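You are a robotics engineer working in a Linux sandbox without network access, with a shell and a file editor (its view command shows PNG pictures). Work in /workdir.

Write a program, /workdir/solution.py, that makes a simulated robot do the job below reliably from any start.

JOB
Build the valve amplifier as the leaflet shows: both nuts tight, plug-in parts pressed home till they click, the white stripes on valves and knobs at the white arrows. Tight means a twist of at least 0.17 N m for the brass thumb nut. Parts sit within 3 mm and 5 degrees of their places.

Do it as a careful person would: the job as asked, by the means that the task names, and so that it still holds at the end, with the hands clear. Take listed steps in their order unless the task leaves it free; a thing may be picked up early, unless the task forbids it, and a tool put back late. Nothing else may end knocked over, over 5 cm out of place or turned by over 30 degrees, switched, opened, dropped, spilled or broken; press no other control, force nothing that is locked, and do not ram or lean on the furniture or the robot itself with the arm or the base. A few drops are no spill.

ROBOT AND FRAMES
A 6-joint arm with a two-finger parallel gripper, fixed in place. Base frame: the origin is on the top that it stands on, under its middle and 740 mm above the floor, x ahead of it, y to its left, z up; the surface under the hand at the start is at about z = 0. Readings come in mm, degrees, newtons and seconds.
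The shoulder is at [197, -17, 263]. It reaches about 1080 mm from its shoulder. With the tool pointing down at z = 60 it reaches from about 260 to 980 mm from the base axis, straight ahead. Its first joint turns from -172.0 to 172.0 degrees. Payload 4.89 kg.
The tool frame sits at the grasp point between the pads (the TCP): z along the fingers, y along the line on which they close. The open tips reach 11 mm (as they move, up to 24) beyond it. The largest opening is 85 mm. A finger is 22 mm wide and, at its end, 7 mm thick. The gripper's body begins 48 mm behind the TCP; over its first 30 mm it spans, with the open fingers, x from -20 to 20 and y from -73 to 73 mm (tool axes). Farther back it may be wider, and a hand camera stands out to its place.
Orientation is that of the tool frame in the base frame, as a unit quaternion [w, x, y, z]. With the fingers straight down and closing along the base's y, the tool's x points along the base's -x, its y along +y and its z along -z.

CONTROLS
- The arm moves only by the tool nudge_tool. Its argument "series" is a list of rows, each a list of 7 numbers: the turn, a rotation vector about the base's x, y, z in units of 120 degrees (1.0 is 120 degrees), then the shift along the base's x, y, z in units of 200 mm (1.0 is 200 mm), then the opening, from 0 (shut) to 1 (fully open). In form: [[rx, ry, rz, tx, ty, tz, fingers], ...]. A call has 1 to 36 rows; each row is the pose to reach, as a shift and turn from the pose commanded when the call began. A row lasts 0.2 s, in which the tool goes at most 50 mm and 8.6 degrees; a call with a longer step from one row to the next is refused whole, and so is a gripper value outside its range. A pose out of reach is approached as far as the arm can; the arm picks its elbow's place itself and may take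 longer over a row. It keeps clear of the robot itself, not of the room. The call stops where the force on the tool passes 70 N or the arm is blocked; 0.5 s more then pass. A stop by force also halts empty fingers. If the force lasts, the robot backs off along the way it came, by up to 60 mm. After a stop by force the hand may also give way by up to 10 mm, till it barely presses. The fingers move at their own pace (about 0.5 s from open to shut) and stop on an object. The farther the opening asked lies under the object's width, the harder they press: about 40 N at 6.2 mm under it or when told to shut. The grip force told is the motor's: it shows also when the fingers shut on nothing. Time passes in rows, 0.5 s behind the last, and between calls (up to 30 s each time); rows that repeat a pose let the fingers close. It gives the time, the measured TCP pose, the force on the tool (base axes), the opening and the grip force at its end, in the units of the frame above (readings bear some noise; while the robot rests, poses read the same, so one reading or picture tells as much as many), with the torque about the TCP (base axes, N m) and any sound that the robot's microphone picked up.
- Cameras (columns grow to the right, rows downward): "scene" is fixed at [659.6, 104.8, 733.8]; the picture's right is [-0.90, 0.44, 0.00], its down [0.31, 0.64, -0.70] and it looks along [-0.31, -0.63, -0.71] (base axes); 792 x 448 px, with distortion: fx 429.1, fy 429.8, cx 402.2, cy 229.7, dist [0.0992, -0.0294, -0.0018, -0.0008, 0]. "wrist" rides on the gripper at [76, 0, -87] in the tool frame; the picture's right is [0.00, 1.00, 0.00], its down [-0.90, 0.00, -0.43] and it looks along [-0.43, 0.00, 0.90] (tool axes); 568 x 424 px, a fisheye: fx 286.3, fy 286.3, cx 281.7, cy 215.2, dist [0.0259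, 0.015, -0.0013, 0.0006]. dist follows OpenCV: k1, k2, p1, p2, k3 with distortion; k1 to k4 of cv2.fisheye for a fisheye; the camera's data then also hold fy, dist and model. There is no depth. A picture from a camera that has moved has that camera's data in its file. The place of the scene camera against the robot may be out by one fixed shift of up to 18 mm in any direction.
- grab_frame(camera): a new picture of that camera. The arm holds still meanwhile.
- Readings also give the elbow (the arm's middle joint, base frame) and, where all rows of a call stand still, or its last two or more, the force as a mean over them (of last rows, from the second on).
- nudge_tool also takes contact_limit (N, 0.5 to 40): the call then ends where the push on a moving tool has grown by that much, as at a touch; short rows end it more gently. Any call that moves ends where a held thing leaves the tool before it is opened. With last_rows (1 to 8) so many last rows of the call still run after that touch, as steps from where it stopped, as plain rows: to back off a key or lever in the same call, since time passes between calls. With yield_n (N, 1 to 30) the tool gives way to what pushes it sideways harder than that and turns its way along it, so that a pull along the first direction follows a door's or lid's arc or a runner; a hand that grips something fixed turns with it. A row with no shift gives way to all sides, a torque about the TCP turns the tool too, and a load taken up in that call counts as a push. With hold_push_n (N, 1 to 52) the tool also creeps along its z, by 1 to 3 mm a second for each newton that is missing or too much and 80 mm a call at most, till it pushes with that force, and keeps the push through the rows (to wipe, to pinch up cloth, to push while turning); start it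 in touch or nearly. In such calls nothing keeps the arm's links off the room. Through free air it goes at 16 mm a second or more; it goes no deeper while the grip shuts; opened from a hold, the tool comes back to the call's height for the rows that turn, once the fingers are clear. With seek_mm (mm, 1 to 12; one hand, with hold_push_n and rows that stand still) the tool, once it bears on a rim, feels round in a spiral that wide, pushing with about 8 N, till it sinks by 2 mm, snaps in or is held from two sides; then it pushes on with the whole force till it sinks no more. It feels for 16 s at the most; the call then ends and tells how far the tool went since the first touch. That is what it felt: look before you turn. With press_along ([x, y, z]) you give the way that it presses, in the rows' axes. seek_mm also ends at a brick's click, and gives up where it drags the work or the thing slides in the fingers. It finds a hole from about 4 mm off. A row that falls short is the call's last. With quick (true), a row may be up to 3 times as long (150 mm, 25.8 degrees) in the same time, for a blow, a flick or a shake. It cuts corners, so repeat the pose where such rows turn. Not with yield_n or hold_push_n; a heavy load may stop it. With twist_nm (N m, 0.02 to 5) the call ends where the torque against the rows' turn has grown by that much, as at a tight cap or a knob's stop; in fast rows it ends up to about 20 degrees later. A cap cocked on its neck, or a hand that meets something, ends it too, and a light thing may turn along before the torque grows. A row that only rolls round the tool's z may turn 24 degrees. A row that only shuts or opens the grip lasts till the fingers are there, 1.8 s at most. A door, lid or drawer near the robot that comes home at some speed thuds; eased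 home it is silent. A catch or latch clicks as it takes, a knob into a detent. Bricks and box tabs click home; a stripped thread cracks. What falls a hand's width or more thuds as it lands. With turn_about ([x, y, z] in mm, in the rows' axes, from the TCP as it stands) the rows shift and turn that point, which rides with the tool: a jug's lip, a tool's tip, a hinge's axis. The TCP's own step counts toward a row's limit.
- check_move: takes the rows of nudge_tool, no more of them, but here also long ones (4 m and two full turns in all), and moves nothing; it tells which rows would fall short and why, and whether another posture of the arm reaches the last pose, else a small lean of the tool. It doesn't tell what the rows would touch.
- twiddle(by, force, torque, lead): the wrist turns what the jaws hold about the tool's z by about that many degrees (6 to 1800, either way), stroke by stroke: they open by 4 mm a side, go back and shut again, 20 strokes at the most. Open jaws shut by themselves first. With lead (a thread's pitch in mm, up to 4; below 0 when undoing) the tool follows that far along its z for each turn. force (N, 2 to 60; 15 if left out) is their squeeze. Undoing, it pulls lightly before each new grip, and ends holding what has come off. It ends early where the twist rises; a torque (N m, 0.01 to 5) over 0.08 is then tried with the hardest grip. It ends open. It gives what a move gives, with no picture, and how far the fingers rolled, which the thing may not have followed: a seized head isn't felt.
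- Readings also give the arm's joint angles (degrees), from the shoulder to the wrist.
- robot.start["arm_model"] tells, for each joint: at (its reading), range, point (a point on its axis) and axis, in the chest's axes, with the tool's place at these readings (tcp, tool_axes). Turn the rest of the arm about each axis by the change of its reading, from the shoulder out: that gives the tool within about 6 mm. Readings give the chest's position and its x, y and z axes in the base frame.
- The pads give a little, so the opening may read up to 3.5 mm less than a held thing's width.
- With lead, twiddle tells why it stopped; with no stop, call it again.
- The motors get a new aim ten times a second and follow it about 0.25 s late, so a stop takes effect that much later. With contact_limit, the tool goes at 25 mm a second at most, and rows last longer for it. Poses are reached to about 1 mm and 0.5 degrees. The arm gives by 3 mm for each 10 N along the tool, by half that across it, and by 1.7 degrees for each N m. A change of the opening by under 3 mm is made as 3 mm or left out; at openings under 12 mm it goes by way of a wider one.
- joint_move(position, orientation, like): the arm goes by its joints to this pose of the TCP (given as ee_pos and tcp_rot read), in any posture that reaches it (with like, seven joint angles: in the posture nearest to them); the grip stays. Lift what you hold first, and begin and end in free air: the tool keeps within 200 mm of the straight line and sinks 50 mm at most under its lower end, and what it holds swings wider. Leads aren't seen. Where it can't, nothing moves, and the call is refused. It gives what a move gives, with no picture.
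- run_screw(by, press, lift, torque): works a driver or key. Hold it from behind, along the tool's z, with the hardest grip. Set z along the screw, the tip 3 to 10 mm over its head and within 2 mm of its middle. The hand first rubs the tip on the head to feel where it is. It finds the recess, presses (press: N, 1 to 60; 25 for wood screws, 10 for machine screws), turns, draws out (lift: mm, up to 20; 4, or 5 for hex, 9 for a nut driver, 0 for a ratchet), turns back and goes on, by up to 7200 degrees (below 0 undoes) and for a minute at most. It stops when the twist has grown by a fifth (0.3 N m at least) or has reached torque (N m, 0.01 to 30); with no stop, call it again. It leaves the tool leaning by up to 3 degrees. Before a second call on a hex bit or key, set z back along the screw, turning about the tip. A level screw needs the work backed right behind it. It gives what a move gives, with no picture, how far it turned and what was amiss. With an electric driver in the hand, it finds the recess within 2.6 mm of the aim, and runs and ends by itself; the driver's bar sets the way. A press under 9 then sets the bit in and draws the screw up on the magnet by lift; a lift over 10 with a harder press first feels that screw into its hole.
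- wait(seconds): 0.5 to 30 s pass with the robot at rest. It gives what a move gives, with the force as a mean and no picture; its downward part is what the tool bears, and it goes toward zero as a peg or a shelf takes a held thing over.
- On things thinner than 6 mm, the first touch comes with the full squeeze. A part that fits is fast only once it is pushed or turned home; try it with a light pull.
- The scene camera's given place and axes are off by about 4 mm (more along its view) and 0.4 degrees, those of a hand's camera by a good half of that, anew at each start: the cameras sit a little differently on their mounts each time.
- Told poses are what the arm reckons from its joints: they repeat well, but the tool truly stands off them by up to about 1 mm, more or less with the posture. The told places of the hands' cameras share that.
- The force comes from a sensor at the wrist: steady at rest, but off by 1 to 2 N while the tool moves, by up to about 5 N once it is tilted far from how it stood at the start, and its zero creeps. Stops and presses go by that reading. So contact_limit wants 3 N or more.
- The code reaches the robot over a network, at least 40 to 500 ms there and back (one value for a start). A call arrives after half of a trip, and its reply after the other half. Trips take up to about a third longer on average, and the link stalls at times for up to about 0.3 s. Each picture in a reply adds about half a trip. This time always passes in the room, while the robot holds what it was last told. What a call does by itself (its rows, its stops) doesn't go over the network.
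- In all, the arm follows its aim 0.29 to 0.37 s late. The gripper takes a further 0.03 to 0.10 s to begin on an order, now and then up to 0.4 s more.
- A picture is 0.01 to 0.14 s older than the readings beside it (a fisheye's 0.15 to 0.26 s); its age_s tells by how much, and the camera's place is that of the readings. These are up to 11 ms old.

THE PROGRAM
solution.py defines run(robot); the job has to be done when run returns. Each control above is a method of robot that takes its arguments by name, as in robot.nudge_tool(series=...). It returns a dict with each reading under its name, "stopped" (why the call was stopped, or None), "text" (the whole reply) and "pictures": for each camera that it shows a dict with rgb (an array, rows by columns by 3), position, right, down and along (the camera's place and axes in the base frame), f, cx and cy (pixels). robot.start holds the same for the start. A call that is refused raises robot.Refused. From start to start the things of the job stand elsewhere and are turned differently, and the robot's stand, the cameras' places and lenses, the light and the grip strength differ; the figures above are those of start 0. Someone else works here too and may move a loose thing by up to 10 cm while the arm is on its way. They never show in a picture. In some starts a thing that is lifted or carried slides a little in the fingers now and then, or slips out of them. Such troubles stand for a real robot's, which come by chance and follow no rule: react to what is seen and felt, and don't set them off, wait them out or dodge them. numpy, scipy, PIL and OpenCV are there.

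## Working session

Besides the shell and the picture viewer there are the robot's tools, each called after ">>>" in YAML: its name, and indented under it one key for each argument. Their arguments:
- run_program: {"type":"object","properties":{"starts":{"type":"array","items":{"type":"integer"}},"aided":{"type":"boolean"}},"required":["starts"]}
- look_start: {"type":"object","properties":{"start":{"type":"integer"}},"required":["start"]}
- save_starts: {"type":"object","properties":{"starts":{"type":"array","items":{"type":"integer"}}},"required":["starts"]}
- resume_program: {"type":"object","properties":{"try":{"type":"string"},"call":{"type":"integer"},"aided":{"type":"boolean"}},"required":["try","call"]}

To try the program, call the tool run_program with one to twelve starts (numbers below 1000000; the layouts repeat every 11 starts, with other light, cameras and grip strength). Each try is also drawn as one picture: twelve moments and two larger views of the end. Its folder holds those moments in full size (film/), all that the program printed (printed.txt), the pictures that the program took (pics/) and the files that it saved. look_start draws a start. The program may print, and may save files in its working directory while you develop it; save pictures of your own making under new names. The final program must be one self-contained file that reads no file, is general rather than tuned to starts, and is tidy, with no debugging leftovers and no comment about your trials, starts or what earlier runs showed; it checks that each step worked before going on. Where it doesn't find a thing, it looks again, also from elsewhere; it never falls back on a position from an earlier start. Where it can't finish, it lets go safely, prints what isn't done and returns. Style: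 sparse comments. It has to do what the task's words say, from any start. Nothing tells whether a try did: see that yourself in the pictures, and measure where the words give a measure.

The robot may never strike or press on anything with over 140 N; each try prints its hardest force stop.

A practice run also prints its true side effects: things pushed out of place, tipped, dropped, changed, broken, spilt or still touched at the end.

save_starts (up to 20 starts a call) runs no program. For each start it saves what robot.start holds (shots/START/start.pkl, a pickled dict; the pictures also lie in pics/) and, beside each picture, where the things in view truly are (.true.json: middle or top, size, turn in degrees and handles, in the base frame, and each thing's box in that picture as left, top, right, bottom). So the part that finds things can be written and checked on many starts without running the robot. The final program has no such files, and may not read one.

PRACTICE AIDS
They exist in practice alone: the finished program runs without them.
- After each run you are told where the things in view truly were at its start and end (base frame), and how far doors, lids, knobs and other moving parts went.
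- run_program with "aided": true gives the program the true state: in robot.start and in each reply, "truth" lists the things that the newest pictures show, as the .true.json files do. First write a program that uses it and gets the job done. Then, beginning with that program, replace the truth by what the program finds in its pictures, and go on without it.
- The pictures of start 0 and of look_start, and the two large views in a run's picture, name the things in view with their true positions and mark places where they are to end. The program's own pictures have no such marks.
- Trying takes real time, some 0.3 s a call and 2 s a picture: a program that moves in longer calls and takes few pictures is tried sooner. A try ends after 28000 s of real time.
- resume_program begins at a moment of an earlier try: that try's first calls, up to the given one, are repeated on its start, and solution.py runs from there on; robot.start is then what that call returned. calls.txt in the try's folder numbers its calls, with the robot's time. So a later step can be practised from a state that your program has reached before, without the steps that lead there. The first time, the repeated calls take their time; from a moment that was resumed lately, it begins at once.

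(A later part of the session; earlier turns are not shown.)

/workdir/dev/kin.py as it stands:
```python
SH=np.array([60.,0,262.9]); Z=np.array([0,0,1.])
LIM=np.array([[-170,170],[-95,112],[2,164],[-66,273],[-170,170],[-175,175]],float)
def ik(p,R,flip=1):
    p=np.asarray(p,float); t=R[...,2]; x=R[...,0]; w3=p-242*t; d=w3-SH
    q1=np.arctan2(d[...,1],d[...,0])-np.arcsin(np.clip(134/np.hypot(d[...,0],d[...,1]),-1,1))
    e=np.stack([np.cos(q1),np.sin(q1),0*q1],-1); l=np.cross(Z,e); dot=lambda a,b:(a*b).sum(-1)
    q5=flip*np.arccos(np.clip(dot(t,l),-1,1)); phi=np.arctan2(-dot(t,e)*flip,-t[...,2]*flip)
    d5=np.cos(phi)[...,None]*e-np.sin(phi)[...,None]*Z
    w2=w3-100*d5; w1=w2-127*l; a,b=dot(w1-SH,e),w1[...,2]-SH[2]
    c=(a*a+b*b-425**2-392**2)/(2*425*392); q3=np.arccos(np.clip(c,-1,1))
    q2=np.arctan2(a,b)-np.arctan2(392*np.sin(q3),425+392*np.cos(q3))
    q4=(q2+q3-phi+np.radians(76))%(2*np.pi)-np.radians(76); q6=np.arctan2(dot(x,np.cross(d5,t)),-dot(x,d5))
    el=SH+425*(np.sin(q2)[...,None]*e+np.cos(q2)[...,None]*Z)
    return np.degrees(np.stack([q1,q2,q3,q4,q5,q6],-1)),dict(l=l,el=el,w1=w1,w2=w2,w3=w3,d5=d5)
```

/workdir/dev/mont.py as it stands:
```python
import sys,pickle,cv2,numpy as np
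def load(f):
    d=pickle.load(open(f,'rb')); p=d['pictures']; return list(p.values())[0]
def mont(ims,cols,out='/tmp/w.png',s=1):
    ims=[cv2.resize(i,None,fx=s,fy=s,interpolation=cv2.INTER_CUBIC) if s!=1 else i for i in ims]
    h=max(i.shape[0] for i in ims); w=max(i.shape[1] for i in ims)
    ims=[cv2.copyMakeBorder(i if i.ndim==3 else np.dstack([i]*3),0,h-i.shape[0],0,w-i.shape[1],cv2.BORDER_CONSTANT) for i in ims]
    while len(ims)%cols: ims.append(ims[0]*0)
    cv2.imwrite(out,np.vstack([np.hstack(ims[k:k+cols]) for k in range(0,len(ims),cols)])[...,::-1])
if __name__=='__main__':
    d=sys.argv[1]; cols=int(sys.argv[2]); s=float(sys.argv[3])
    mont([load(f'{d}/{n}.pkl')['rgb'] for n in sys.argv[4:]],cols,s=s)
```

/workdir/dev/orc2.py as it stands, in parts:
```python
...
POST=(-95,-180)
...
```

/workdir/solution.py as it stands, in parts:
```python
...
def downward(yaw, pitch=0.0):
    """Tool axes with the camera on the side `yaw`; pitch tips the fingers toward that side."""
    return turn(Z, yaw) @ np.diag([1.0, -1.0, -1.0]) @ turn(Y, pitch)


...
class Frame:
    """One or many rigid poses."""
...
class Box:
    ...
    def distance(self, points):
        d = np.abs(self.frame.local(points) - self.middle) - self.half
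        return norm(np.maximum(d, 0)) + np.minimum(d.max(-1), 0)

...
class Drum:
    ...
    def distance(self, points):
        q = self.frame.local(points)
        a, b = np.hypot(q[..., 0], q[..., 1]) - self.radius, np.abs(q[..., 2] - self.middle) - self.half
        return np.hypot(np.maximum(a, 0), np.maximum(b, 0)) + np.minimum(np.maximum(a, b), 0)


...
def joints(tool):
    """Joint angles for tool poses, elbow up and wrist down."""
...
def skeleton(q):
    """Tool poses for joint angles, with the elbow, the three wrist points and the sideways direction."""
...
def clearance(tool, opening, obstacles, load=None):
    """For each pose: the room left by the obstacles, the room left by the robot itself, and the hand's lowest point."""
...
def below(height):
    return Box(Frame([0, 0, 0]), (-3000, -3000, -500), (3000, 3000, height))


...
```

```bash
cd /workdir; grep -v '^$' runs/014_start0/printed.txt | grep -vE ' (plan|near|stock) ' | cut -c1-150 | sed 's/stopped in row.*/STOP/; s/ None$//' | head -100
```

```text
92s #41 chassis [ 371.7  -627.54    0.  ] -176.81 0.86 [ 0.98  0.62  1.55 -0.01  0.11  0.02]
96s #43 study <fuse  [  51.3 -439.3   13.9] s5.3> 5.33 0.90
96s #44 check: would fall short: row 15 (row 15: the arm would meet the robot's body; short by 11.0 mm and 0.0 degrees; no clear posture reaches the l
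96s #45 check: would fall short: row 13 (row 13: the arm would meet the robot's body; short by 11.0 mm and 0.0 degrees; no clear posture reaches the l
96s #46 check: would fall short: row 17 (row 17: the arm would meet the robot's body; short by 12.0 mm and 0.0 degrees; no clear posture reaches the l
96s #47 check: would fall short: row 11 (row 11: the arm would meet the robot's body; short by 9.0 mm and 0.0 degrees; no clear posture reaches the la
96s #48 check: would fall short: row 19 (row 19: the arm would meet the robot's body; short by 13.0 mm and 0.0 degrees; no clear posture reaches the l
96s #49 check: would fall short: row 9 (row 9: the arm would meet the robot's body; short by 9.0 mm and 0.0 degrees; no clear posture reaches the last
96s #50 check: would fall short: row 21 (row 21: the arm would meet the robot's body; short by 13.0 mm and 0.0 degrees; no clear posture reaches the l
96s #51 check: would fall short: row 7 (row 7: the arm would meet the robot's body; short by 9.0 mm and 0.0 degrees; no clear posture reaches the last
96s #51 SETBACK no way to take the fuse carrier
101s #53 study <fuse  [  51.4 -439.3   13.9] s5.5> 5.51 0.90
101s #54 check: would fall short: row 23 (row 23: the arm would meet the robot's body; short by 15.0 mm and 0.0 degrees; no clear posture reaches the 
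101s #55 check: would fall short: row 5 (row 5: the arm would meet the robot's body; short by 11.0 mm and 0.0 degrees; no clear posture reaches the la
101s #56 check: would fall short: row 25 (row 25: the arm would meet the robot's body; short by 16.0 mm and 0.0 degrees; no clear posture reaches the 
101s #57 check: would fall short: row 4 (row 4: the arm would meet the robot's body; short by 11.0 mm and 0.0 degrees; no clear posture reaches the la
101s #58 check: would fall short: row 15 (row 15: the arm would meet the robot's body; short by 16.0 mm and 0.0 degrees; no clear posture reaches the 
101s #59 check: would fall short: row 5 (row 5: the arm would meet the robot's body; short by 11.0 mm and 0.0 degrees; no clear posture reaches the la
101s #60 check: would fall short: row 16 (row 16: the arm would meet the robot's body; short by 16.0 mm and 0.0 degrees; no clear posture reaches the 
101s #61 check: would fall short: row 7 (row 7: the arm would meet the robot's body; short by 12.0 mm and 0.0 degrees; no clear posture reaches the la
101s #61 SETBACK no way to take the fuse carrier
106s #63 study <fuse  [  51.4 -439.3   13.9] s5.5> 5.49 0.89
106s #64 check: would fall short: row 17 (row 17: the arm would meet the robot's body; short by 15.0 mm and 0.0 degrees; no clear posture reaches the 
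106s #65 check: would fall short: row 9 (row 9: the arm would meet the robot's body; short by 12.0 mm and 0.0 degrees; no clear posture reaches the la
106s #66 check: would fall short: row 18 (row 18: the arm would meet the robot's body; short by 15.0 mm and 0.0 degrees; no clear posture reaches the 
106s #67 check: would fall short: row 11 (row 11: the arm would meet the robot's body; short by 12.0 mm and 0.0 degrees; another posture of the arm re
106s #68 check: would fall short: row 19 (row 19: the arm would meet the robot's body; short by 13.0 mm and 0.0 degrees; no clear posture reaches the 
106s #69 check: would fall short: row 13 (row 13: the arm would meet the robot's body; short by 12.0 mm and 0.0 degrees; another posture of the arm re
106s #70 check: would fall short: row 20 (row 20: the arm would meet the robot's body; short by 13.0 mm and 0.0 degrees; no clear posture reaches the 
126s #80 grip 15.60 [ 0.   0.7 -0.4] [ 0.09 -0.2   0.06]
130s #83 hold <fuse  [  51.  -438.7  144.3] s5.5> seen [0.53 0.34 0.06] [ 0. -0.  0.] 0.95
136s #86 hold <fuse  [ 451.8 -388.    27.9] s5.5> seen [ 0.09  0.51 -0.  ] [ 0.01 -0.    0.  ] 0.87
136s #86 local [0. 0. 0.]
140s #88 set down 0.20 [0.3 0.9 0.2]
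147s #93 study <fuse  [ 453.  -387.8   13.9] s5.8> 5.83 0.84
160s #103 grip 15.60 [-0.6  0.   0.2] [-0.24  0.    1.02]
164s #106 hold <fuse  [ 452.2 -387.6  144.1] s5.8> seen [-0.32  0.42  0.08] [-0.01 -0.    0.  ] 0.74
169s #109 hold <fuse  [ 375.9 -691.5   94.4] s5.8> seen [0.33 0.28 0.05] [-0.01 -0.    0.  ] 0.74
169s #109 local [ 0.46 -0.04 -0.  ] 0.80
174s #112    touch [ -0.14  -0.27 -11.  ] [-0.8  0.4 -0.2]  STOP
176s #113    0 [ -0.58  -0.21 -10.1 ] [-1.6  0.4  2. ] 
177s #114    1 [-0.54 -0.3  -9.1 ] [-1.2  0.2  3.3] 
178s #115    2 [-0.54 -0.3  -8.7 ] [-0.8  0.5  3.6] 
180s #116    3 [-0.44 -0.27 -6.1 ] [-0.6  0.4  2.2] 
182s #117    4 [-0.44 -0.27 -5.7 ] [-0.4  0.6  3.9] 
183s #118    5 [-0.37 -0.15 -5.  ] [-0.5  1.6  5.2] 
185s #119    6 [-0.46 -0.18 -4.2 ] [-0.9  2.2  7.5] 
186s #120    7 [-0.43 -0.27 -3.9 ] [-1.   2.8  9.3] 
188s #121    8 [-0.37 -0.15 -3.5 ] [-2.   1.7 10.8] 
189s #122    9 [-0.45 -0.18  0.4 ] [-1.   2.4  6.6] snap
191s #123    10 [-0.42 -0.27  0.5 ] [-1.3  3.5 10. ] snap
192s #124    11 [-0.42 -0.27  0.6 ] [-1.4  4.3 12. ] snap
194s #125    12 [-0.54 -0.21  0.7 ] [-1.9  5.8 16.3] snap
195s #126    relaxed [-0.35 -0.15  0.7 ] [-1.3 -0.2  6. ] snap
195s #127 hold <fuse  [ 375.2 -691.9   72.7] s5.8> seen [ 0.11  0.17 -0.03] [-0.01  0.    0.  ] 0.82
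201s #132 after <fuse  [ 375.2 -691.4   73.3] s0.0> [-0.07  0.06 -0.06] 0.86 4.65
204s #134 study <capac [ 366.9 -868.1   22.5] s5.9 T[0.1 0.1 0.5]> 5.69 0.82
218s #144 grip 25.00 [ 0.1 -0.4  0.1] [0.04 0.03 0.53]
222s #147 hold <capac [ 367.1 -868.5  152.2] s5.9 T[-0.1  0.5 -0.2]> seen [-0.39  0.27  0.1 ] [ 0.  0. -0.] 0.95
228s #150 hold <capac [ 451.8 -388.2   36.8] s5.9 T[0.2 0.2 0.2]> seen [-0.32  0.44  0.14] [ 0.  0. -0.] 0.84
228s #150 local [-0.84 -0.26  0.18] 0.69
234s #153 set down 0.28 [ 0.  -0.5  0.4]
240s #158 study <capac [ 452.1 -388.    22.5] s5.3 T[-0.1 -0.   0.5]> 5.21 0.77
254s #168 grip 25.00 [0.2 0.1 0. ] [-0.28  0.1  -0.01]
258s #171 hold <capac [ 451.9 -388.1  152.5] s5.3 T[0.1 0.1 0.5]> seen [-0.17  0.37 -0.17] [0. 0. 0.] 0.92
263s #174 hold <capac [ 332.5 -688.4   99.3] s5.3 T[-0.5  0.4 -0.3]> seen [ 0.4   0.36 -0.12] [0. 0. 0.] 0.92
263s #174 local [ 0.42  0.03 -0.  ] 0.88
268s #177    touch [ 0.05 -0.45 -6.6 ] [ 0.  -0.5 -3.3]  STOP
269s #178    0 [ 0.   -0.81 -8.8 ] [-0.6  0.7  2.2] 
271s #179    1 [-0.14 -0.82 -8.  ] [-0.6  1.8  4.2] 
272s #180    2 [-0.15 -0.67 -7.3 ] [-0.5  2.7  6. ] 
274s #181    3 [-0.14 -0.82 -5.5 ] [-0.3  2.1  5.4] 
275s #182    4 [-0.22 -0.75 -5.  ] [-0.9  3.3  8.9] 
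277s #183    5 [-0.22 -0.75 -4.9 ] [-0.7  4.2 11.5] 
278s #184    6 [-0.22 -0.75 -4.4 ] [-0.9  4.6 13.2] 
280s #185    7 [-0.29 -0.82 -3.9 ] [-1.2  5.5 15.6] 
281s #186    8 [-0.52 -0.62 -0.  ] [-1.2  4.1 10.1] snap
283s #187    9 [-0.58 -0.7  -0.  ] [-1.5  4.5 11.9] snap
284s #188    10 [-0.58 -0.7   0.1 ] [-1.9  6.  16. ] snap
286s #189    relaxed [-0.45 -0.55  0.1 ] [-1.6 -0.1  5.1] snap
286s #190 hold <capac [ 332.  -688.6   80.4] s5.3 T[ 0.   0.6 -0.4]> seen [-0.11  0.08  0.01] [ 0.01 -0.    0.  ] 0.69
292s #195 after <capac [ 331.7 -688.1   80.9] s0.0 T[ 0.3  0.1 -0.9]> [-0.33 -0.21  0.35] 0.74 4.85
295s #197 study <power [ 297.9 -472.9   46.1] s6.0 T[-0.9  0.9 -0.1] y-70> 5.98 0.65
301s #199 study <power [ 296.6 -472.5   46.2] s5.7 T[ 0.4  0.5 -0.2] y-70> 5.13 0.58
305s #201 study <power [ 296.5 -472.5   46.2] s5.7 T[ 0.5  0.5 -0.2] y-70> 5.31 0.59 -69.00
320s #211 grip 28.10 [0.7 0.1 0.6] [ 0.27 -0.25  0.61]
324s #214 hold <power [ 296.2 -472.7  176.2] s5.7 T[-0.2  0.7 -0.2] y-70> seen [ 0.13 -0.1  -0.02] [-0.01  0.    0.  ] 0.59 -1.52
331s #217 hold <power [ 298.9 -621.3  125.2] s5.7 T[ 0.1  0.3 -0.2] y-267> seen [-0.45  0.42  0.03] [ 0. -0.  0.] 0.40 -3.98
331s #217 local [0.37 0.14 0.  ] 0.81
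337s #220    touch [ 0.32 -0.24 -1.  ] [ 0.4 -0.4  0.4]  STOP
338s #221    0 [ 0.25 -0.32 -1.  ] [ 0.1 -0.1  2.3] 
340s #222    1 [ 0.12 -0.47 -1.  ] [-0.2  1.1  6.4] 
341s #223    2 [-0.02 -0.61 -0.9 ] [-0.3  1.7  8.7] 
343s #224    3 [-0.01 -0.76 -1.  ] [-0.6  2.8 12.8] 
344s #225    4 [ 0.05 -0.54 -0.9 ] [-1.2  2.2 14.9] 
346s #226    5 [-0.08 -0.83 -0.9 ] [-0.9  4.7 19.4] 
347s #227    6 [-0.08 -0.69 -0.8 ] [-1.8  4.1 21.4] 
349s #228    7 [ 0.47 -0.52  0.  ] [-1.5  7.4 24.6] snap
350s #229    relaxed [ 0.47 -0.38  0.  ] [-0.9 -0.7  6.4] snap
350s #230 hold <power [ 298.6 -621.6  105.2] s5.7 T[ 0.4 -0.4 -0.2] y-267> seen [-0.65  0.37 -0.  ] [ 0. -0.  0.] 0.52 -3.81
```

```bash
cd /workdir; for d in runs/010_* runs/011_* runs/012_* runs/013_* runs/014_*; do echo $d $(stat -c %y $d/solution.py | cut -c12-19) $(stat -c %y $d/pics/000_wrist.png | cut -c12-19) $(stat -c %y $d/film.png | cut -c12-19) $(tail -1 $d/calls.txt) $(ls $d/pics/*wrist.png | wc -l); done; grep ' plan ' runs/014_start0/printed.txt | tail -9 | cut -c1-220; grep -v '^$' runs/014_start0/printed.txt | grep -vE ' (plan|near|stock) ' | cut -c1-150 | sed 's/stopped in row.*/STOP/; s/ None$//' | sed -n '101,112p'
```

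```text
runs/010_start0 21:59:23 00:00:00 00:00:00 30 43.0 s grab_frame 15
runs/010_start1 21:59:22 00:00:00 00:00:00 29 37.8 s grab_frame 15
runs/010_start10 21:58:55 00:00:00 00:00:00 29 44.3 s grab_frame 15
runs/010_start2 21:58:55 00:00:00 00:00:00 4 4.5 s nudge_tool 2
runs/010_start3 21:59:23 00:00:00 00:00:00 26 31.4 s nudge_tool 13
runs/010_start4 21:58:13 00:00:00 00:00:00 29 39.1 s grab_frame 15
runs/010_start5 21:58:56 00:00:00 00:00:00 29 35.4 s grab_frame 15
runs/010_start6 21:58:57 00:00:00 00:00:00 22 30.3 s nudge_tool 11
runs/010_start7 21:58:15 00:00:00 00:00:00 18 32.6 s nudge_tool 9
runs/010_start8 21:58:14 00:00:00 00:00:00 29 39.0 s grab_frame 15
runs/010_start9 21:58:11 00:00:00 00:00:00 29 35.2 s grab_frame 15
runs/011_start2 22:03:45 00:00:00 00:00:00 29 38.3 s grab_frame 15
runs/011_start3 22:03:44 00:00:00 00:00:00 29 35.8 s grab_frame 15
runs/011_start6 22:03:46 00:00:00 00:00:00 29 43.0 s grab_frame 15
runs/011_start7 22:03:44 00:00:00 00:00:00 29 47.7 s grab_frame 15
runs/012_start0 23:46:07 00:00:00 00:00:00 201 458.9 s grab_frame 90
runs/012_start1 23:46:08 00:00:00 00:00:00 196 404.3 s grab_frame 90
runs/013_start0 00:01:50 00:00:00 00:00:00 716 1468.2 s grab_frame 148
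runs/014_start0 00:39:57 00:00:00 00:00:00 309 465.5 s grab_frame 63
106s #68 plan True 3.48 [270.    0.    0.    0.   16.5   0. ] 13 [ 375.27 -691.44   59.5 ] [-108.87   24.79  134.25  159.04   90.    161.13] [-75.65  47.77  73.99 121.76  90.    -3.84]
106s #69 plan True 4.47 [240.    0.    0.    0.   16.5   0. ] 13 [ 375.27 -691.44   59.5 ] [-108.87   24.79  134.25  159.04   90.   -168.87] [-75.65  47.77  73.99 121.76  90.    -3.84]
106s #70 plan False 0.82 [105.    22.     4.4    0.    18.97   0.  ] 13 [ 451.91 -387.61    0.  ] [-102.85   29.7   117.9   127.95  100.08  -26.1 ] [-58.94  39.38  97.59 114.97  89.6    0.98]
147s #93 plan True 0.02 [120.    0.    0.    0.   16.5   0. ] 13 [ 375.27 -691.44   59.5 ] [-58.66  33.26 115.63 148.89  90.     1.34] [-75.65  47.77  73.99 121.76  90.    -3.84]
204s #134 plan False 0.42 [105.   -12.     2.4    0.    22.79   0.  ] 13 [ 451.91 -387.61    0.  ] [-79.14  69.34  43.2  124.5   89.14  -4.05] [-58.62  32.36 124.06 168.42  90.29   1.35]
240s #158 plan True 0.13 [120.   0.   0.   0.  21.   0.] 13 [ 332.   -687.84   58.  ] [-58.76  32.68 115.68 148.36  90.     1.24] [-78.86  45.17  78.56 123.72  90.   -37.06]
305s #201 plan True 0.55 [45.  0.  0.  0. 54.  0.] 13 [ 299.26 -621.56   59.  ] [-78.1   26.53 119.1  145.63  90.   125.91] [-80.55  34.24  92.71 126.95  90.   -38.75]
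360s #237 plan True 0.04 [105.   0.   0.   0.  27.   0.] 13 [ 328.31 -567.86   60.  ] [-80.99  21.64 136.93 158.57  90.    -5.99] [-77.03  32.45 100.79 133.24  90.    -5.22]
410s #271 plan True 0.43 [60.   0.   0.   0.   4.5  0. ] 13 [ 253.54 -574.04   61.  ] [-59.93  23.3  144.46 167.76  90.    71.1 ] [-84.15  32.39 105.45 137.85  90.   -57.34]
357s #235 after <power [ 299.2 -621.7  105.5] s0.0 T[-0.2 -0.3 -0.5] y-267> [-0.02 -0.13  0.36] 0.41 2.69
360s #237 study <drive [ 255.  -374.    28.5] s5.9 T[0.  0.  0.5]> 5.76 0.58
375s #247 grip 20.70 [-0.5 -0.4 -0.2] [ 0.05 -0.2  -0.43]
379s #250 hold <drive [ 255.1 -373.5  158.1] s5.9 T[-0.1 -0.5 -0.1]> seen [-0.82 -0.01 -0.01] [-0.  0. -0.] 0.74
384s #253 hold <drive [ 327.8 -568.4  102.7] s5.9 T[ 0.2 -0.6 -0.7]> seen [ 0.03  0.69 -0.04] [-0.01 -0.    0.  ] 0.53
384s #253 local [ 0.26 -0.18  0.  ] 0.82
387s #255    touch [-0.04 -0.3  -1.5 ] [-0.3 -0.3 -0.3]  STOP
389s #256    0 [ 0.05 -0.27 -1.4 ] [-0.2  0.1  1.8] 
390s #257    1 [-0.14 -0.34 -1.4 ] [-0.8  1.3  6.3] 
392s #258    2 [-0.33 -0.4  -1.3 ] [-0.8  1.9  8.7] 
393s #259    3 [-0.39 -0.52 -1.3 ] [-1.4  3.1 13.3] 
395s #260    4 [-0.33 -0.4  -1.2 ] [-2.3  2.  15.3] 
```

```bash
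cd /workdir; cat dev/orc3.py; sed -n 1,200p runs/009_start0/solution.py | tail -45; ls runs/009_start0 runs/008_start0 runs/007_start0; grep 'check:' runs/014_start0/printed.txt | head -3
```

```text
from orc2 import *
from scipy.optimize import least_squares
def prep(p,R,g,flip): return p,R,g,ik(p,R,flip)[1]
def clear(x,D,detail=False):
    p,R,g,k=D; L=lambda a,b,n:np.stack([a+(b-a)*t for t in np.linspace(0,1,n)])
    T=lambda *v:np.stack([p+(R@np.array(x,float)) for x in v]); y=R[...,1]*g[:,None]
    M=dict(fore=(L(k['el'],k['w1'],14),x[0]),w1=(L(k['w1']-x[1]*k['l'],k['w2'],5),x[2]),w2=(L(k['w2']-x[3]*k['d5'],k['w3'],4),x[4]),
      w3=(T((0,0,-242-x[5]),(0,0,-242),(0,0,-200),(0,0,-165)),x[6]),body=(T((0,0,-130),(0,0,-100)),x[7]),
      cam=(T((x[8],x[9],x[10]),(x[8],-x[9],x[10])),x[11]),link=(np.stack([T((0,0,-55))[0]+s*(R[...,1]*25+y*35) for s in (-1,1)]),x[12]),tip=(np.stack([T((0,0,z))[0]+s*(R[...,1]*5+y*42) for s in (-1,1) for z in (5,-20)]),x[13]))
    out={}
    for n,(P,r) in M.items():
        out[n,'plate']=box(P,np.array([-130,x[14],70]),np.array([x[15],130,x[16]])).min(0)-r
        out[n,'post']=seg(P,np.array([x[17],x[18],100.]),np.array([x[17],x[18],1000.])).min(0)-r-x[19]
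        if n!='fore':
            out[n,'base']=seg(P,np.array([60,0,0.]),np.array([60,0,280.])).min(0)-r-x[20]
            out[n,'sh']=seg(P,SH+0*k['l'],SH+x[21]*k['l']).min(0)-r-x[22]
            out[n,'up']=seg(P,SH+138*k['l'],k['el']+138*k['l']).min(0)-r-x[23]
    if detail: return out
    return np.min(list(out.values()),0)
x0=np.array([42,20,45,40,45,40,45,42,76,15,-95,22,15,10,-220,135,100,-95,-180,30,75,160,70,58.])
Db=prep(bp,bR,bg,bf); Df=prep(fp,fR,fg,ff)
f=lambda x:np.r_[clear(x,Db),np.minimum(clear(x,Df),0)*0.5,(x-x0)*0.3]
x=least_squares(f,x0,loss='soft_l1',f_scale=2,diff_step=1e-3).x
print(x); c=clear(x,Db); print(np.percentile(c,[1,5,10,30,50,70,90,95,99]))
d=clear(x,Db,True); K=list(d); w=np.array([d[k] for k in K]).argmin(0)
for i,k in enumerate(K):
    if (w==i).sum(): print(k,(w==i).sum(),np.percentile(c[w==i],[10,50,90]))
        y0=np.degrees(np.arctan2(s.R[0,1],-s.R[1,1])); t0=np.degrees(np.arcsin(np.clip(s.R[2,0],-1,1)))
        y0=q1_of(s.p)+(y0-q1_of(s.p))%360; y1=q1_of(p)+(yaw-q1_of(p))%360
        p=np.array(p,float); n=int(max(1,np.ceil(np.linalg.norm(p-s.p)/45),np.ceil(np.hypot(y1-y0,tilt-t0)/8.0)))
        P=[(s.p+(p-s.p)*k/n,pose(y0+(y1-y0)*k/n,t0+(tilt-t0)*k/n)) for k in range(1,n+1)]; P.append(P[-1])
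        while P:
            m=len(P) if len(P)<=21 else 18
            s.rows(P[:m]); P=P[m:]
            if s.d['stopped'] or np.linalg.norm(s.mp-s.p)>3: s.say('SHORT'); s.sync(); return
    def snap(s,name,cam='wrist'):
        d=s.r.grab_frame(camera=cam); d=dict(d,ee=(s.mp,s.mR),opening=s.d['opening'])
        pickle.dump(d,open(f'{name}.pkl','wb')); return d
    def truth(s,name,near):
        t=[x for x in s.d['truth'] if name in x['name']]
        if t: t=min(t,key=lambda x:np.linalg.norm(np.array(x['centre'][:2])-near[:2])); print('   truth',t['name'],t['centre'],t['yaw'],t['tilt'])
        return t
def q1_of(p): return np.degrees(np.arctan2(p[1],p[0]-60)-np.arcsin(134/np.hypot(p[0]-60,p[1])))
CH=np.array([371,-625,0.])+Rz(-177)@[-0.5,2.65,0]; CY=-176.8
def ch(x,y,z): return CH+Rz(CY)@[x,y,z]
def pick(a,name,xy,yaw,z,w,tag,grip=0,tilt=0):
    a.fly([*a.p[:2],200],np.degrees(np.arctan2(a.R[0,1],-a.R[1,1]))); a.fly([*xy,200],yaw,tilt,w)
    a.d=dict(a.d,truth=a.snap(tag+'_a')['truth']); t=a.truth(name,np.array(xy))
    if t and np.linalg.norm(np.array(t['centre'][:2])-xy)<110: xy=t['centre'][:2]
    a.fly([*xy,z+45],yaw,tilt); a.fix(); a.snap(tag+'_b'); a.go([*xy,z],step=20); a.say(tag+' down'); a.go(grip=grip,hold=4); a.say(tag+' shut')
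    a.go([*xy,200],step=30); a.say(tag+' up'); a.snap(tag+'_c')
def plug(a,tag,name,tgt,yaw,tilt,ztouch,force,w,seek=3,look=22,**kw):
    a.fly([*tgt[:2],max(200,ztouch+45)],yaw,tilt); a.fly([*tgt[:2],ztouch+look],yaw,tilt); a.say(tag+' over'); a.snap(tag+'_d')
    a.go([*tgt[:2],ztouch-22],step=4,hold=0,contact_limit=4); a.say(tag+' in'); a.sync()
    a.go(hold=5,hold_push_n=force,seek_mm=seek,**kw); a.say(tag+' seek'); a.sync()
    a.go(hold=8,hold_push_n=force,**kw); a.say(tag+' press'); a.sync()
    a.go(grip=w,hold=2); a.say(tag+' open'); a.go([*tgt[:2],max(200,ztouch+45)]); a.d=dict(a.d,truth=a.snap(tag+'_e')['truth']); a.truth(name,a.p)
def run(robot):
    a=Arm(robot); F=CY-90
    if robot.start['ee_pos'][0]<200:
        t=pose(75,20)[:,2]; xy=np.array([51,-439,20])-t*14
        a.fly([150,-480,200],120); pick(a,'xx',xy[:2],75,xy[2],35,'fu',tilt=20)
        t=pose(F,20)[:,2]; plug(a,'fu','fuse',ch(0,64,0)-t*14,F,20,73+xy[2],15,30,press_along=[0,0,-1])
        pick(a,'capacitor',(219,-876),140,45,45,'ca'); plug(a,'ca','capacitor',ch(43,58,0),F,0,70+45,25,36)
        pick(a,'xx',(187,-195),0,97,50,'re'); plug(a,'re','rectifier',ch(0,0,0),F,0,73+91,25,45)
    else:
        pick(a,'power',(209,-422),-163,82,50,'pw')
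        a.go([209,-422,86]); a.go([209,-422,75],step=1,hold=0,contact_limit=3); a.say('set'); a.sync(); a.go(grip=50,hold=3); a.go([209,-422,150]);
        pick(a,'power',(209,-422),-163,82,50,'pw'); plug(a,'pw','power',ch(72,-10,0),F,0,73+82,25,45)
        pick(a,'driver',(255,-265),90,66,40,'dr'); plug(a,'dr','driver',ch(40,-62,0),F,0,67+53,20,35)
        pick(a,'ring',(493,-166),150,25.5,45,'ri',grip=28); plug(a,'ri','ring',ch(40,-62,0),F,0,118+20,12,38)
        pick(a,'knob',(351,-237),-10,28,45,'kn'); plug(a,'kn','knob',ch(115,-60,0),F,0,74+28,20,40)
runs/007_start0:
calls.txt
film
film.png
flip.pkl
oracle.pkl
pics
printed.txt
solution.py

runs/008_start0:
calls.txt
f0.pkl
f12.pkl
f25.pkl
f40.pkl
f55.pkl
f70.pkl
f85.pkl
film
film.png
nut0_a.pkl
nut0_b.pkl
nut0_c.pkl
nut0_d.pkl
nut0_f.pkl
nut0_g0.pkl
pics
pl0_a.pkl
pl0_b.pkl
pl0_c.pkl
pl0_d.pkl
pl0_e.pkl
printed.txt
solution.py
tr0_a.pkl
tr0_b.pkl
tr0_c.pkl
tr0_d.pkl
tr0_e.pkl

runs/009_start0:
ca_a.pkl
ca_b.pkl
ca_c.pkl
ca_d.pkl
ca_e.pkl
calls.txt
film
film.png
fu_a.pkl
fu_b.pkl
fu_c.pkl
fu_d.pkl
fu_e.pkl
pics
printed.txt
re_a.pkl
re_b.pkl
re_c.pkl
re_d.pkl
re_e.pkl
solution.py
96s #44 check: would fall short: row 15 (row 15: the arm would meet the robot's body; short by 11.0 mm and 0.0 degrees; no clear posture reaches the last pose from here; it does with the tool turned by [4.0, 14.0, 0
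96s #45 check: would fall short: row 13 (row 13: the arm would meet the robot's body; short by 11.0 mm and 0.0 degrees; no clear posture reaches the last pose from here; it does with the tool turned by [8.0, 13.0, 0
96s #46 check: would fall short: row 17 (row 17: the arm would meet the robot's body; short by 12.0 mm and 0.0 degrees; no clear posture reaches the last pose from here; it does with the tool turned by [0.0, 15.0, 0
```

```bash
cd /workdir; cat > /tmp/a.py <<'E'
exec(open('/workdir/dev/lib.py').read())
for z in (120,80,51,40,20):
  for yaw in (0,90,180):
    t=Frame([[51,-439,z]],downward(np.array([float(yaw)])))
    q=joints(t); r,el,w1,w2,w3,side=skeleton(q)
    print(z,yaw,clearance(t,28,[below(-50)]).ravel(),q[0],el[0],w1[0],w2[0],w3[0], 'post', POST.distance(w1)[0], POST.distance(el+(w1-el)*np.arange(0,1.01,.1)[:,None]).min())
E
python3 /tmp/a.py; cat dev/orc.py dev/orc2.py; sed -n '/def run/,$p' runs/007_start0/solution.py
```

```text
120 0 [146.36   4.27  96.36] [-108.94   11.86  132.07  143.93   90.     71.06] [ 31.65 -82.59 678.83] [ -36.66 -303.19  362.  ] [  83.46 -344.42  362.  ] [  51. -439.  362.] post 109.23945374216692 57.78738857931799
120 90 [146.36   4.27  96.36] [-108.94   11.86  132.07  143.93   90.    -18.94] [ 31.65 -82.59 678.83] [ -36.66 -303.19  362.  ] [  83.46 -344.42  362.  ] [  51. -439.  362.] post 109.23945374216692 57.78738857931799
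120 180 [146.36   4.27  96.36] [-108.94   11.86  132.07  143.93   90.   -108.94] [ 31.65 -82.59 678.83] [ -36.66 -303.19  362.  ] [  83.46 -344.42  362.  ] [  51. -439.  362.] post 109.23945374216692 57.78738857931799
80 0 [106.36   3.01  56.36] [-108.94   18.08  133.55  151.63   90.     71.06] [  17.19 -124.74  666.92] [ -36.66 -303.19  322.  ] [  83.46 -344.42  322.  ] [  51. -439.  322.] post 109.23945374216683 56.90977080201776
80 90 [106.36   3.01  56.36] [-108.94   18.08  133.55  151.63   90.    -18.94] [  17.19 -124.74  666.92] [ -36.66 -303.19  322.  ] [  83.46 -344.42  322.  ] [  51. -439.  322.] post 109.23945374216683 56.90977080201776
80 180 [106.36   3.01  56.36] [-108.94   18.08  133.55  151.63   90.   -108.94] [  17.19 -124.74  666.92] [ -36.66 -303.19  322.  ] [  83.46 -344.42  322.  ] [  51. -439.  322.] post 109.23945374216683 56.90977080201776
51 0 [77.36 -0.23 27.36] [-108.94   22.97  134.17  157.14   90.     71.06] [   6.16 -156.87  654.21] [ -36.66 -303.19  293.  ] [  83.46 -344.42  293.  ] [  51. -439.  293.] post 109.23945374216692 56.19605174802065
51 90 [77.36 -0.23 27.36] [-108.94   22.97  134.17  157.14   90.    -18.94] [   6.16 -156.87  654.21] [ -36.66 -303.19  293.  ] [  83.46 -344.42  293.  ] [  51. -439.  293.] post 109.23945374216692 56.19605174802065
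51 180 [77.36 -0.23 27.36] [-108.94   22.97  134.17  157.14   90.   -108.94] [   6.16 -156.87  654.21] [ -36.66 -303.19  293.  ] [  83.46 -344.42  293.  ] [  51. -439.  293.] post 109.23945374216692 56.19605174802065
40 0 [66.36 -5.06 16.36] [-108.94   24.89  134.3   159.19   90.     71.06] [   1.93 -169.19  648.42] [ -36.66 -303.19  282.  ] [  83.46 -344.42  282.  ] [  51. -439.  282.] post 109.23945374216692 55.500721251512545
40 90 [66.36 -5.06 16.36] [-108.94   24.89  134.3   159.19   90.    -18.94] [   1.93 -169.19  648.42] [ -36.66 -303.19  282.  ] [  83.46 -344.42  282.  ] [  51. -439.  282.] post 109.23945374216692 55.500721251512545
40 180 [66.36 -5.06 16.36] [-108.94   24.89  134.3   159.19   90.   -108.94] [   1.93 -169.19  648.42] [ -36.66 -303.19  282.  ] [  83.46 -344.42  282.  ] [  51. -439.  282.] post 109.23945374216692 55.500721251512545
20 0 [46.36 -9.69 -3.64] [-108.94   28.46  134.39  162.84   90.     71.06] [  -5.74 -191.54  636.55] [ -36.66 -303.19  262.  ] [  83.46 -344.42  262.  ] [  51. -439.  262.] post 109.23945374216692 54.31213107438941
20 90 [46.36 -9.69 -3.64] [-108.94   28.46  134.39  162.84   90.    -18.94] [  -5.74 -191.54  636.55] [ -36.66 -303.19  262.  ] [  83.46 -344.42  262.  ] [  51. -439.  262.] post 109.23945374216692 54.31213107438941
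20 180 [46.36 -9.69 -3.64] [-108.94   28.46  134.39  162.84   90.   -108.94] [  -5.74 -191.54  636.55] [ -36.66 -303.19  262.  ] [  83.46 -344.42  262.  ] [  51. -439.  262.] post 109.23945374216692 54.31213107438941
import re,pickle,collections
exec(open('geo.py').read()+open('base.py').read()+open('kin.py').read())
np.set_printoptions(suppress=True,linewidth=200,precision=1)
O=pickle.load(open('../runs/007_start0/oracle.pkl','rb'))
B=[];OK=[]
for flip,A,p,R,g,t in O:
    m=re.search(r'\(row (\d): (.*?); short by ([\d.]+) mm and ([\d.]+) deg',t)
    if not m: OK.append((flip,A,p,R,g)); continue
    if m[1]=='3' and float(m[4])<1: B.append((flip,m[2],p+unit(A-p)*float(m[3]),R,g,A))
if __name__=='__main__':
    print(collections.Counter((o[0],re.sub(r'[-\d.]+','#',o[5])) for o in O))
    print(collections.Counter((b[0],b[1]) for b in B))
    import matplotlib
from orc import *
B=[b for b in B if 'body' in b[1]]
def seg(P,a,b):
    d=b-a; t=np.clip(((P-a)*d).sum(-1)/(d*d).sum(-1),0,1); return np.linalg.norm(P-a-t[...,None]*d,axis=-1)
def box(P,lo,hi): return np.linalg.norm(np.maximum(np.maximum(lo-P,P-hi),0),axis=-1)
def parts(p,R,g,flip):
    q,k=ik(p,R,flip); L=lambda a,b,n:np.stack([a+(b-a)*t for t in np.linspace(0,1,n)])
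    T=lambda *v:np.stack([p+(R@np.array(x,float)) for x in v])
    y=R[...,1]*g[:,None]
    M=dict(fore=L(k['el'],k['w1'],14),w1=L(k['w1'],k['w2'],4),w2=L(k['w2']-50*k['d5'],k['w3']+50*k['d5'],4),w3=T((0,0,-290),(0,0,-242),(0,0,-200),(0,0,-160)),body=T((0,0,-130),(0,0,-100)),
      cam=T((76,0,-95)),link=np.stack([T((0,0,-60))[0]+s*(R[...,1]*25+y*35) for s in (-1,1)]),tip=np.stack([T((0,0,z))[0]+s*(R[...,1]*5+y*42) for s in (-1,1) for z in (5,-20)]))
    up=L(SH+138*k['l'],k['el']+138*k['l'],14)
    out={}
    for n,P in M.items():
        out[n,'plate']=box(P,np.array([-130,-220,70]),np.array([135,130,100])).min(0)
        out[n,'post']=seg(P,np.array([*POST,100.]),np.array([*POST,1000.])).min(0)
        if n!='fore':
            out[n,'base']=seg(P,np.array([60,0,0.]),np.array([60,0,280.])).min(0)
            out[n,'sh']=seg(P,SH+0*k['l'],SH+160*k['l']).min(0)
            out[n,'up']=seg(P,SH+138*k['l'],k['el']+138*k['l']).min(0)
    out['up','post']=seg(up,np.array([*POST,100.]),np.array([*POST,1000.])).min(0)
    out['cam','fore']=seg(M['cam'],k['el'],k['w1']).min(0)
    return out,q
POST=(-95,-180)
bp=np.array([b[2] for b in B]); bR=np.array([b[3] for b in B]); bg=np.array([b[4] for b in B]); bf=np.array([b[0] for b in B]); bA=np.array([b[5] for b in B])
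fr=[(b[0],b[2]+(b[5]-b[2])*t,b[3],b[4]) for b in B for t in (0.0,0.05,0.2,0.5)]+[(o[0],o[2]+(o[1]-o[2])*t,o[3],o[4]) for o in OK for t in (0,.1,.3,.6)]
fp=np.array([b[1] for b in fr]); fR=np.array([b[2] for b in fr]); fg=np.array([b[3] for b in fr]); ff=np.array([b[0] for b in fr])
if __name__=='__main__':
    Db,q=parts(bp,bR,bg,bf); Df,_=parts(fp,fR,fg,ff)
    K=list(Db); th={k:np.percentile(Df[k],0.15) for k in K}
    for k in K: print(k,round(th[k]),np.sort(Db[k])[[0,2,5,10,20,40,80]])
    ex=np.array([Db[k]-th[k] for k in K]); print(np.percentile(ex.min(0),[10,30,50,70,90,97]))
def run(robot):
    a=Arm(robot); rng=np.random.default_rng(0); out=[]
    print(ik(a.p,a.R)[0],a.d['joint angles'])
    for flip,n in ((1,700),(-1,500)):
        p0=np.array([450,-400,280.]); R0=down(q1_of(p0)+(180 if flip>0 else 0))
        if flip>0: fly(a,p0,yaw_of(R0))
        else:
            for p0 in ([450,-400,150.],[380,-300,170]):
                q=ik(p0,R0,-1)[0]; print(q)
                qq=Rot.from_matrix(R0).as_quat()
                try:
                    d=a.take(robot.joint_move(position=list(p0),orientation=[qq[3],*qq[:3]],like=[q[0],q[1],0,*q[2:]])); print(d['text']); break
                except robot.Refused as e: print(e)
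            a.snap('flip','scene')
        k=0
        while k<n:
            az=np.radians(rng.uniform(-125,70) if rng.random()<.5 else rng.uniform(-125,-60)); e=np.array([np.cos(az),np.sin(az),0])
            p=np.array([60,0,0])+e*rng.uniform(120,300)+[0,0,rng.choice([15,30,70,130,200])]
            td=rng.uniform(0,2*np.pi); tl=rng.choice([0,0,15,30,45,60])
            T=Rot.from_rotvec(np.radians(tl)*np.array([np.cos(td),np.sin(td),0]))
            R=T.as_matrix()@down(rng.uniform(0,360))
            A=np.array([60,0,0])+e*500+[0,0,p[2]+rng.choice([0,60,150])]
            mid=Rot.from_matrix(R@a.R.T).as_rotvec()/2; Rm=Rot.from_rotvec(mid).as_matrix()@a.R
            am=(az+np.arctan2(a.p[1],a.p[0]-60))/2; M=np.array([60+520*np.cos(am),520*np.sin(am),(A[2]+a.p[2])/2])
            q=np.array([ik(x,r,flip)[0] for x,r in ((a.p,a.R),(M,Rm),(A,R),((A+p)/2,R))])
            if (q<LIM[:,0]+3).any() or (q>LIM[:,1]-3).any() or abs(np.diff(q[:,5])).max()>120: continue
            g=float(rng.choice([0.5,1]))
            try: t=chk(a,[(M,Rm,g),(A,R,g),(p,R,g)])
            except robot.Refused as e: t=str(e)
            out.append((flip,A,p,R,g,t)); k+=1
    pickle.dump(out,open('oracle.pkl','wb'))
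```

```bash
cd /workdir; grep -v '^$' runs/013_start0/printed.txt | grep -E '^[0-9]+s' | grep -vE ' (plan|near|stock) ' | cut -c1-170 | sed 's/stopped in row.*/STOP/; s/ None$//' | sed -n '1,62p' | grep -E 'clamp|at \[|grip|thumb'
```

```text
113s #53 grip 55.80 [ 0.8 -0.1 -0.2] [ 0.21 -0.14  0.24]
129s #62   at [-0.36  0.26 -0.1 ] [ 0.2 -0.5 -2.4]  STOP
129s #62   at [-0.36  0.26 -0.1 ] [ 0.2 -0.5 -2.4]  STOP
129s #62   at [-0.36  0.26 -0.1 ] [ 0.2 -0.5 -2.4]  STOP
151s #78 grip 55.40 [-1.5 -1.   2.8] [-0.17 -0.07  0.46]
168s #87   at [-0.34  0.37 -0.3 ] [-0.2 -1.1 -1.5]  STOP
168s #87   at [-0.34  0.37 -0.3 ] [-0.2 -1.1 -1.5]  STOP
168s #87   at [-0.34  0.37 -0.3 ] [-0.2 -1.1 -1.5]  STOP
176s #93 study <clamp [ 140.2 -522.4    5.5] s6.7 T[-0.2  0.4  0.5]> 6.62 0.94
190s #103 grip 20.30 [ 0.8 -0.3  2.4] [-0.64  0.1   0.28]
194s #105 SETBACK the clamp plate slipped out clock: 193.8
215s #115 hunt clamp plate [ 139.6 -521.8  128.4] <clamp [ 112.7 -644.9    5.5] s6.8 T[-0.7  0.9  0.5]> <clamp [ 139.9 -522.4    5.5] s6.9 T[-0.9  0.4  0.5]>
217s #117 study <clamp [ 139.8 -522.6    5.5] s7.1 T[-0.8  0.6  0.5]> 6.94 0.98
234s #127 grip 20.30 [ 0.2 -0.3  0. ] [-0.32 -0.28  0.08]
238s #130 hold <clamp [ 139.3 -521.8  135.9] s7.1 T[ 0.7 -0.2  0.1]> seen [-0.33  0.3   0.  ] [ 0.01 -0.    0.  ] 0.47
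242s #133 hold <clamp [ 269.9 -683.2  114.8] s7.1 T[0.1 0.2 0.2]> seen [-0.41 -0.35  0.  ] [ 0.01 -0.    0.  ] 0.60
248s #136   at [-0.42  0.45 -0.1 ] [ 0.  -0.1  0.4]  STOP
248s #136   at [-0.42  0.45 -0.1 ] [ 0.  -0.1  0.4]  STOP
248s #136   at [-0.42  0.45 -0.1 ] [ 0.  -0.1  0.4]  STOP
248s #136 IN clamp plate 0.10 
252s #140 after <clamp [ 269.9 -683.6   92.4] s0.0 T[ 0.1 -0.4 -0.4]> [ 0.26 -0.26  0.86] 0.56 0.00
255s #142 study <clamp [ 112.7 -644.5    5.5] s6.5 T[-0.7  0.5  0.5]> 6.44 0.96
268s #152 grip 20.30 [ 0.1 -0.5 -0.2] [-0.03  0.27 -0.02]
272s #155 hold <clamp [ 112.1 -644.6  135.5] s6.5 T[-0.1  0.6 -0.5]> seen [-0.    0.33 -0.03] [0.01 0.   0.  ] 0.45
277s #158 hold <clamp [ 479.1 -672.4  114.7] s6.5 T[-0.1  0.4 -2.7] t1> seen [1.6  0.38 0.06] [-0.01  0.    0.  ] 0.49
283s #161   at [-0.05 -0.44 -3.2 ] [ 0.3 -0.4  0.9]  STOP
285s #162   at [-0.18 -0.37 -3.2 ] [ 0.8 -0.5  1.1]  STOP
285s #162   at [-0.18 -0.37 -3.2 ] [ 0.8 -0.5  1.1]  STOP
285s #162 IN clamp plate 3.20 
289s #166 after <clamp [ 479.4 -671.8   92.1] s0.0 T[-0.4 -0.2 -0.1]> [ 0.08 -0.22  0.62] 0.55 0.00
291s #168 study <thumb [ 429.2 -784.3    7. ] s5.7 T[-0.2  0.3 -0. ]> 5.76 0.90
305s #178 grip 25.00 [ 0.  -0.2  0.3] [-0.27  0.04  0.1 ]
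308s #180 SETBACK the thumb nut slipped out clock: 308.2
326s #190 hunt thumb nut [ 428.6 -783.4  145.4] <thumb [ 238.9 -785.8    7. ] s6.7 T[-0.9  0.8  0. ]> <thumb [ 478.  -794.2    7. ] s5.7 T[-0.   0.2  0. ]>
329s #192 study <thumb [ 478. -794.    7.] s5.4 T[ 0. -0. -0.]> 5.49 0.94
343s #201 grip 25.40 [ 0.1  0.1 -0.5] [ 0.55 -0.03 -0.6 ]
347s #204 hold <thumb [ 478.3 -793.9  136.7] s5.4 T[-0.3 -0.1  0.3] t2> seen [ 0.01  0.04 -0.09] [ 0.01 -0.    0.  ] 0.57
351s #207 hold <thumb [ 270.1 -684.1  116.2] s5.4 T[-0.1  0.1 -0.2] t2> seen [ 0.17  0.04 -0.12] [ 0. -0. -0.] 0.51
356s #210   at [ 0.11 -0.51 -5.4 ] [-0.3 -0.1  0.5]  STOP
356s #210   at [ 0.11 -0.51 -5.4 ] [-0.3 -0.1  0.5]  STOP
361s #211   at [ 0.41 -0.6  -5.2 ] [ 0.2 -1.6  0.9]  STOP
361s #211 SETBACK the thumb nut does not go in clock: 360.7
362s #213 hold <thumb [ 269.3 -683.3  137.3] s5.4 T[-0.3  0.3 -0.3]> seen [ 0.18  0.28 -0.07] [-0.  0.  0.] 0.59
368s #216 hold <thumb [ 451.9 -388.    20.6] s5.4 T[0.1 0.  0.4] t1> seen [-0.33  0.19 -0.06] [-0.  0.  0.] 0.55
```

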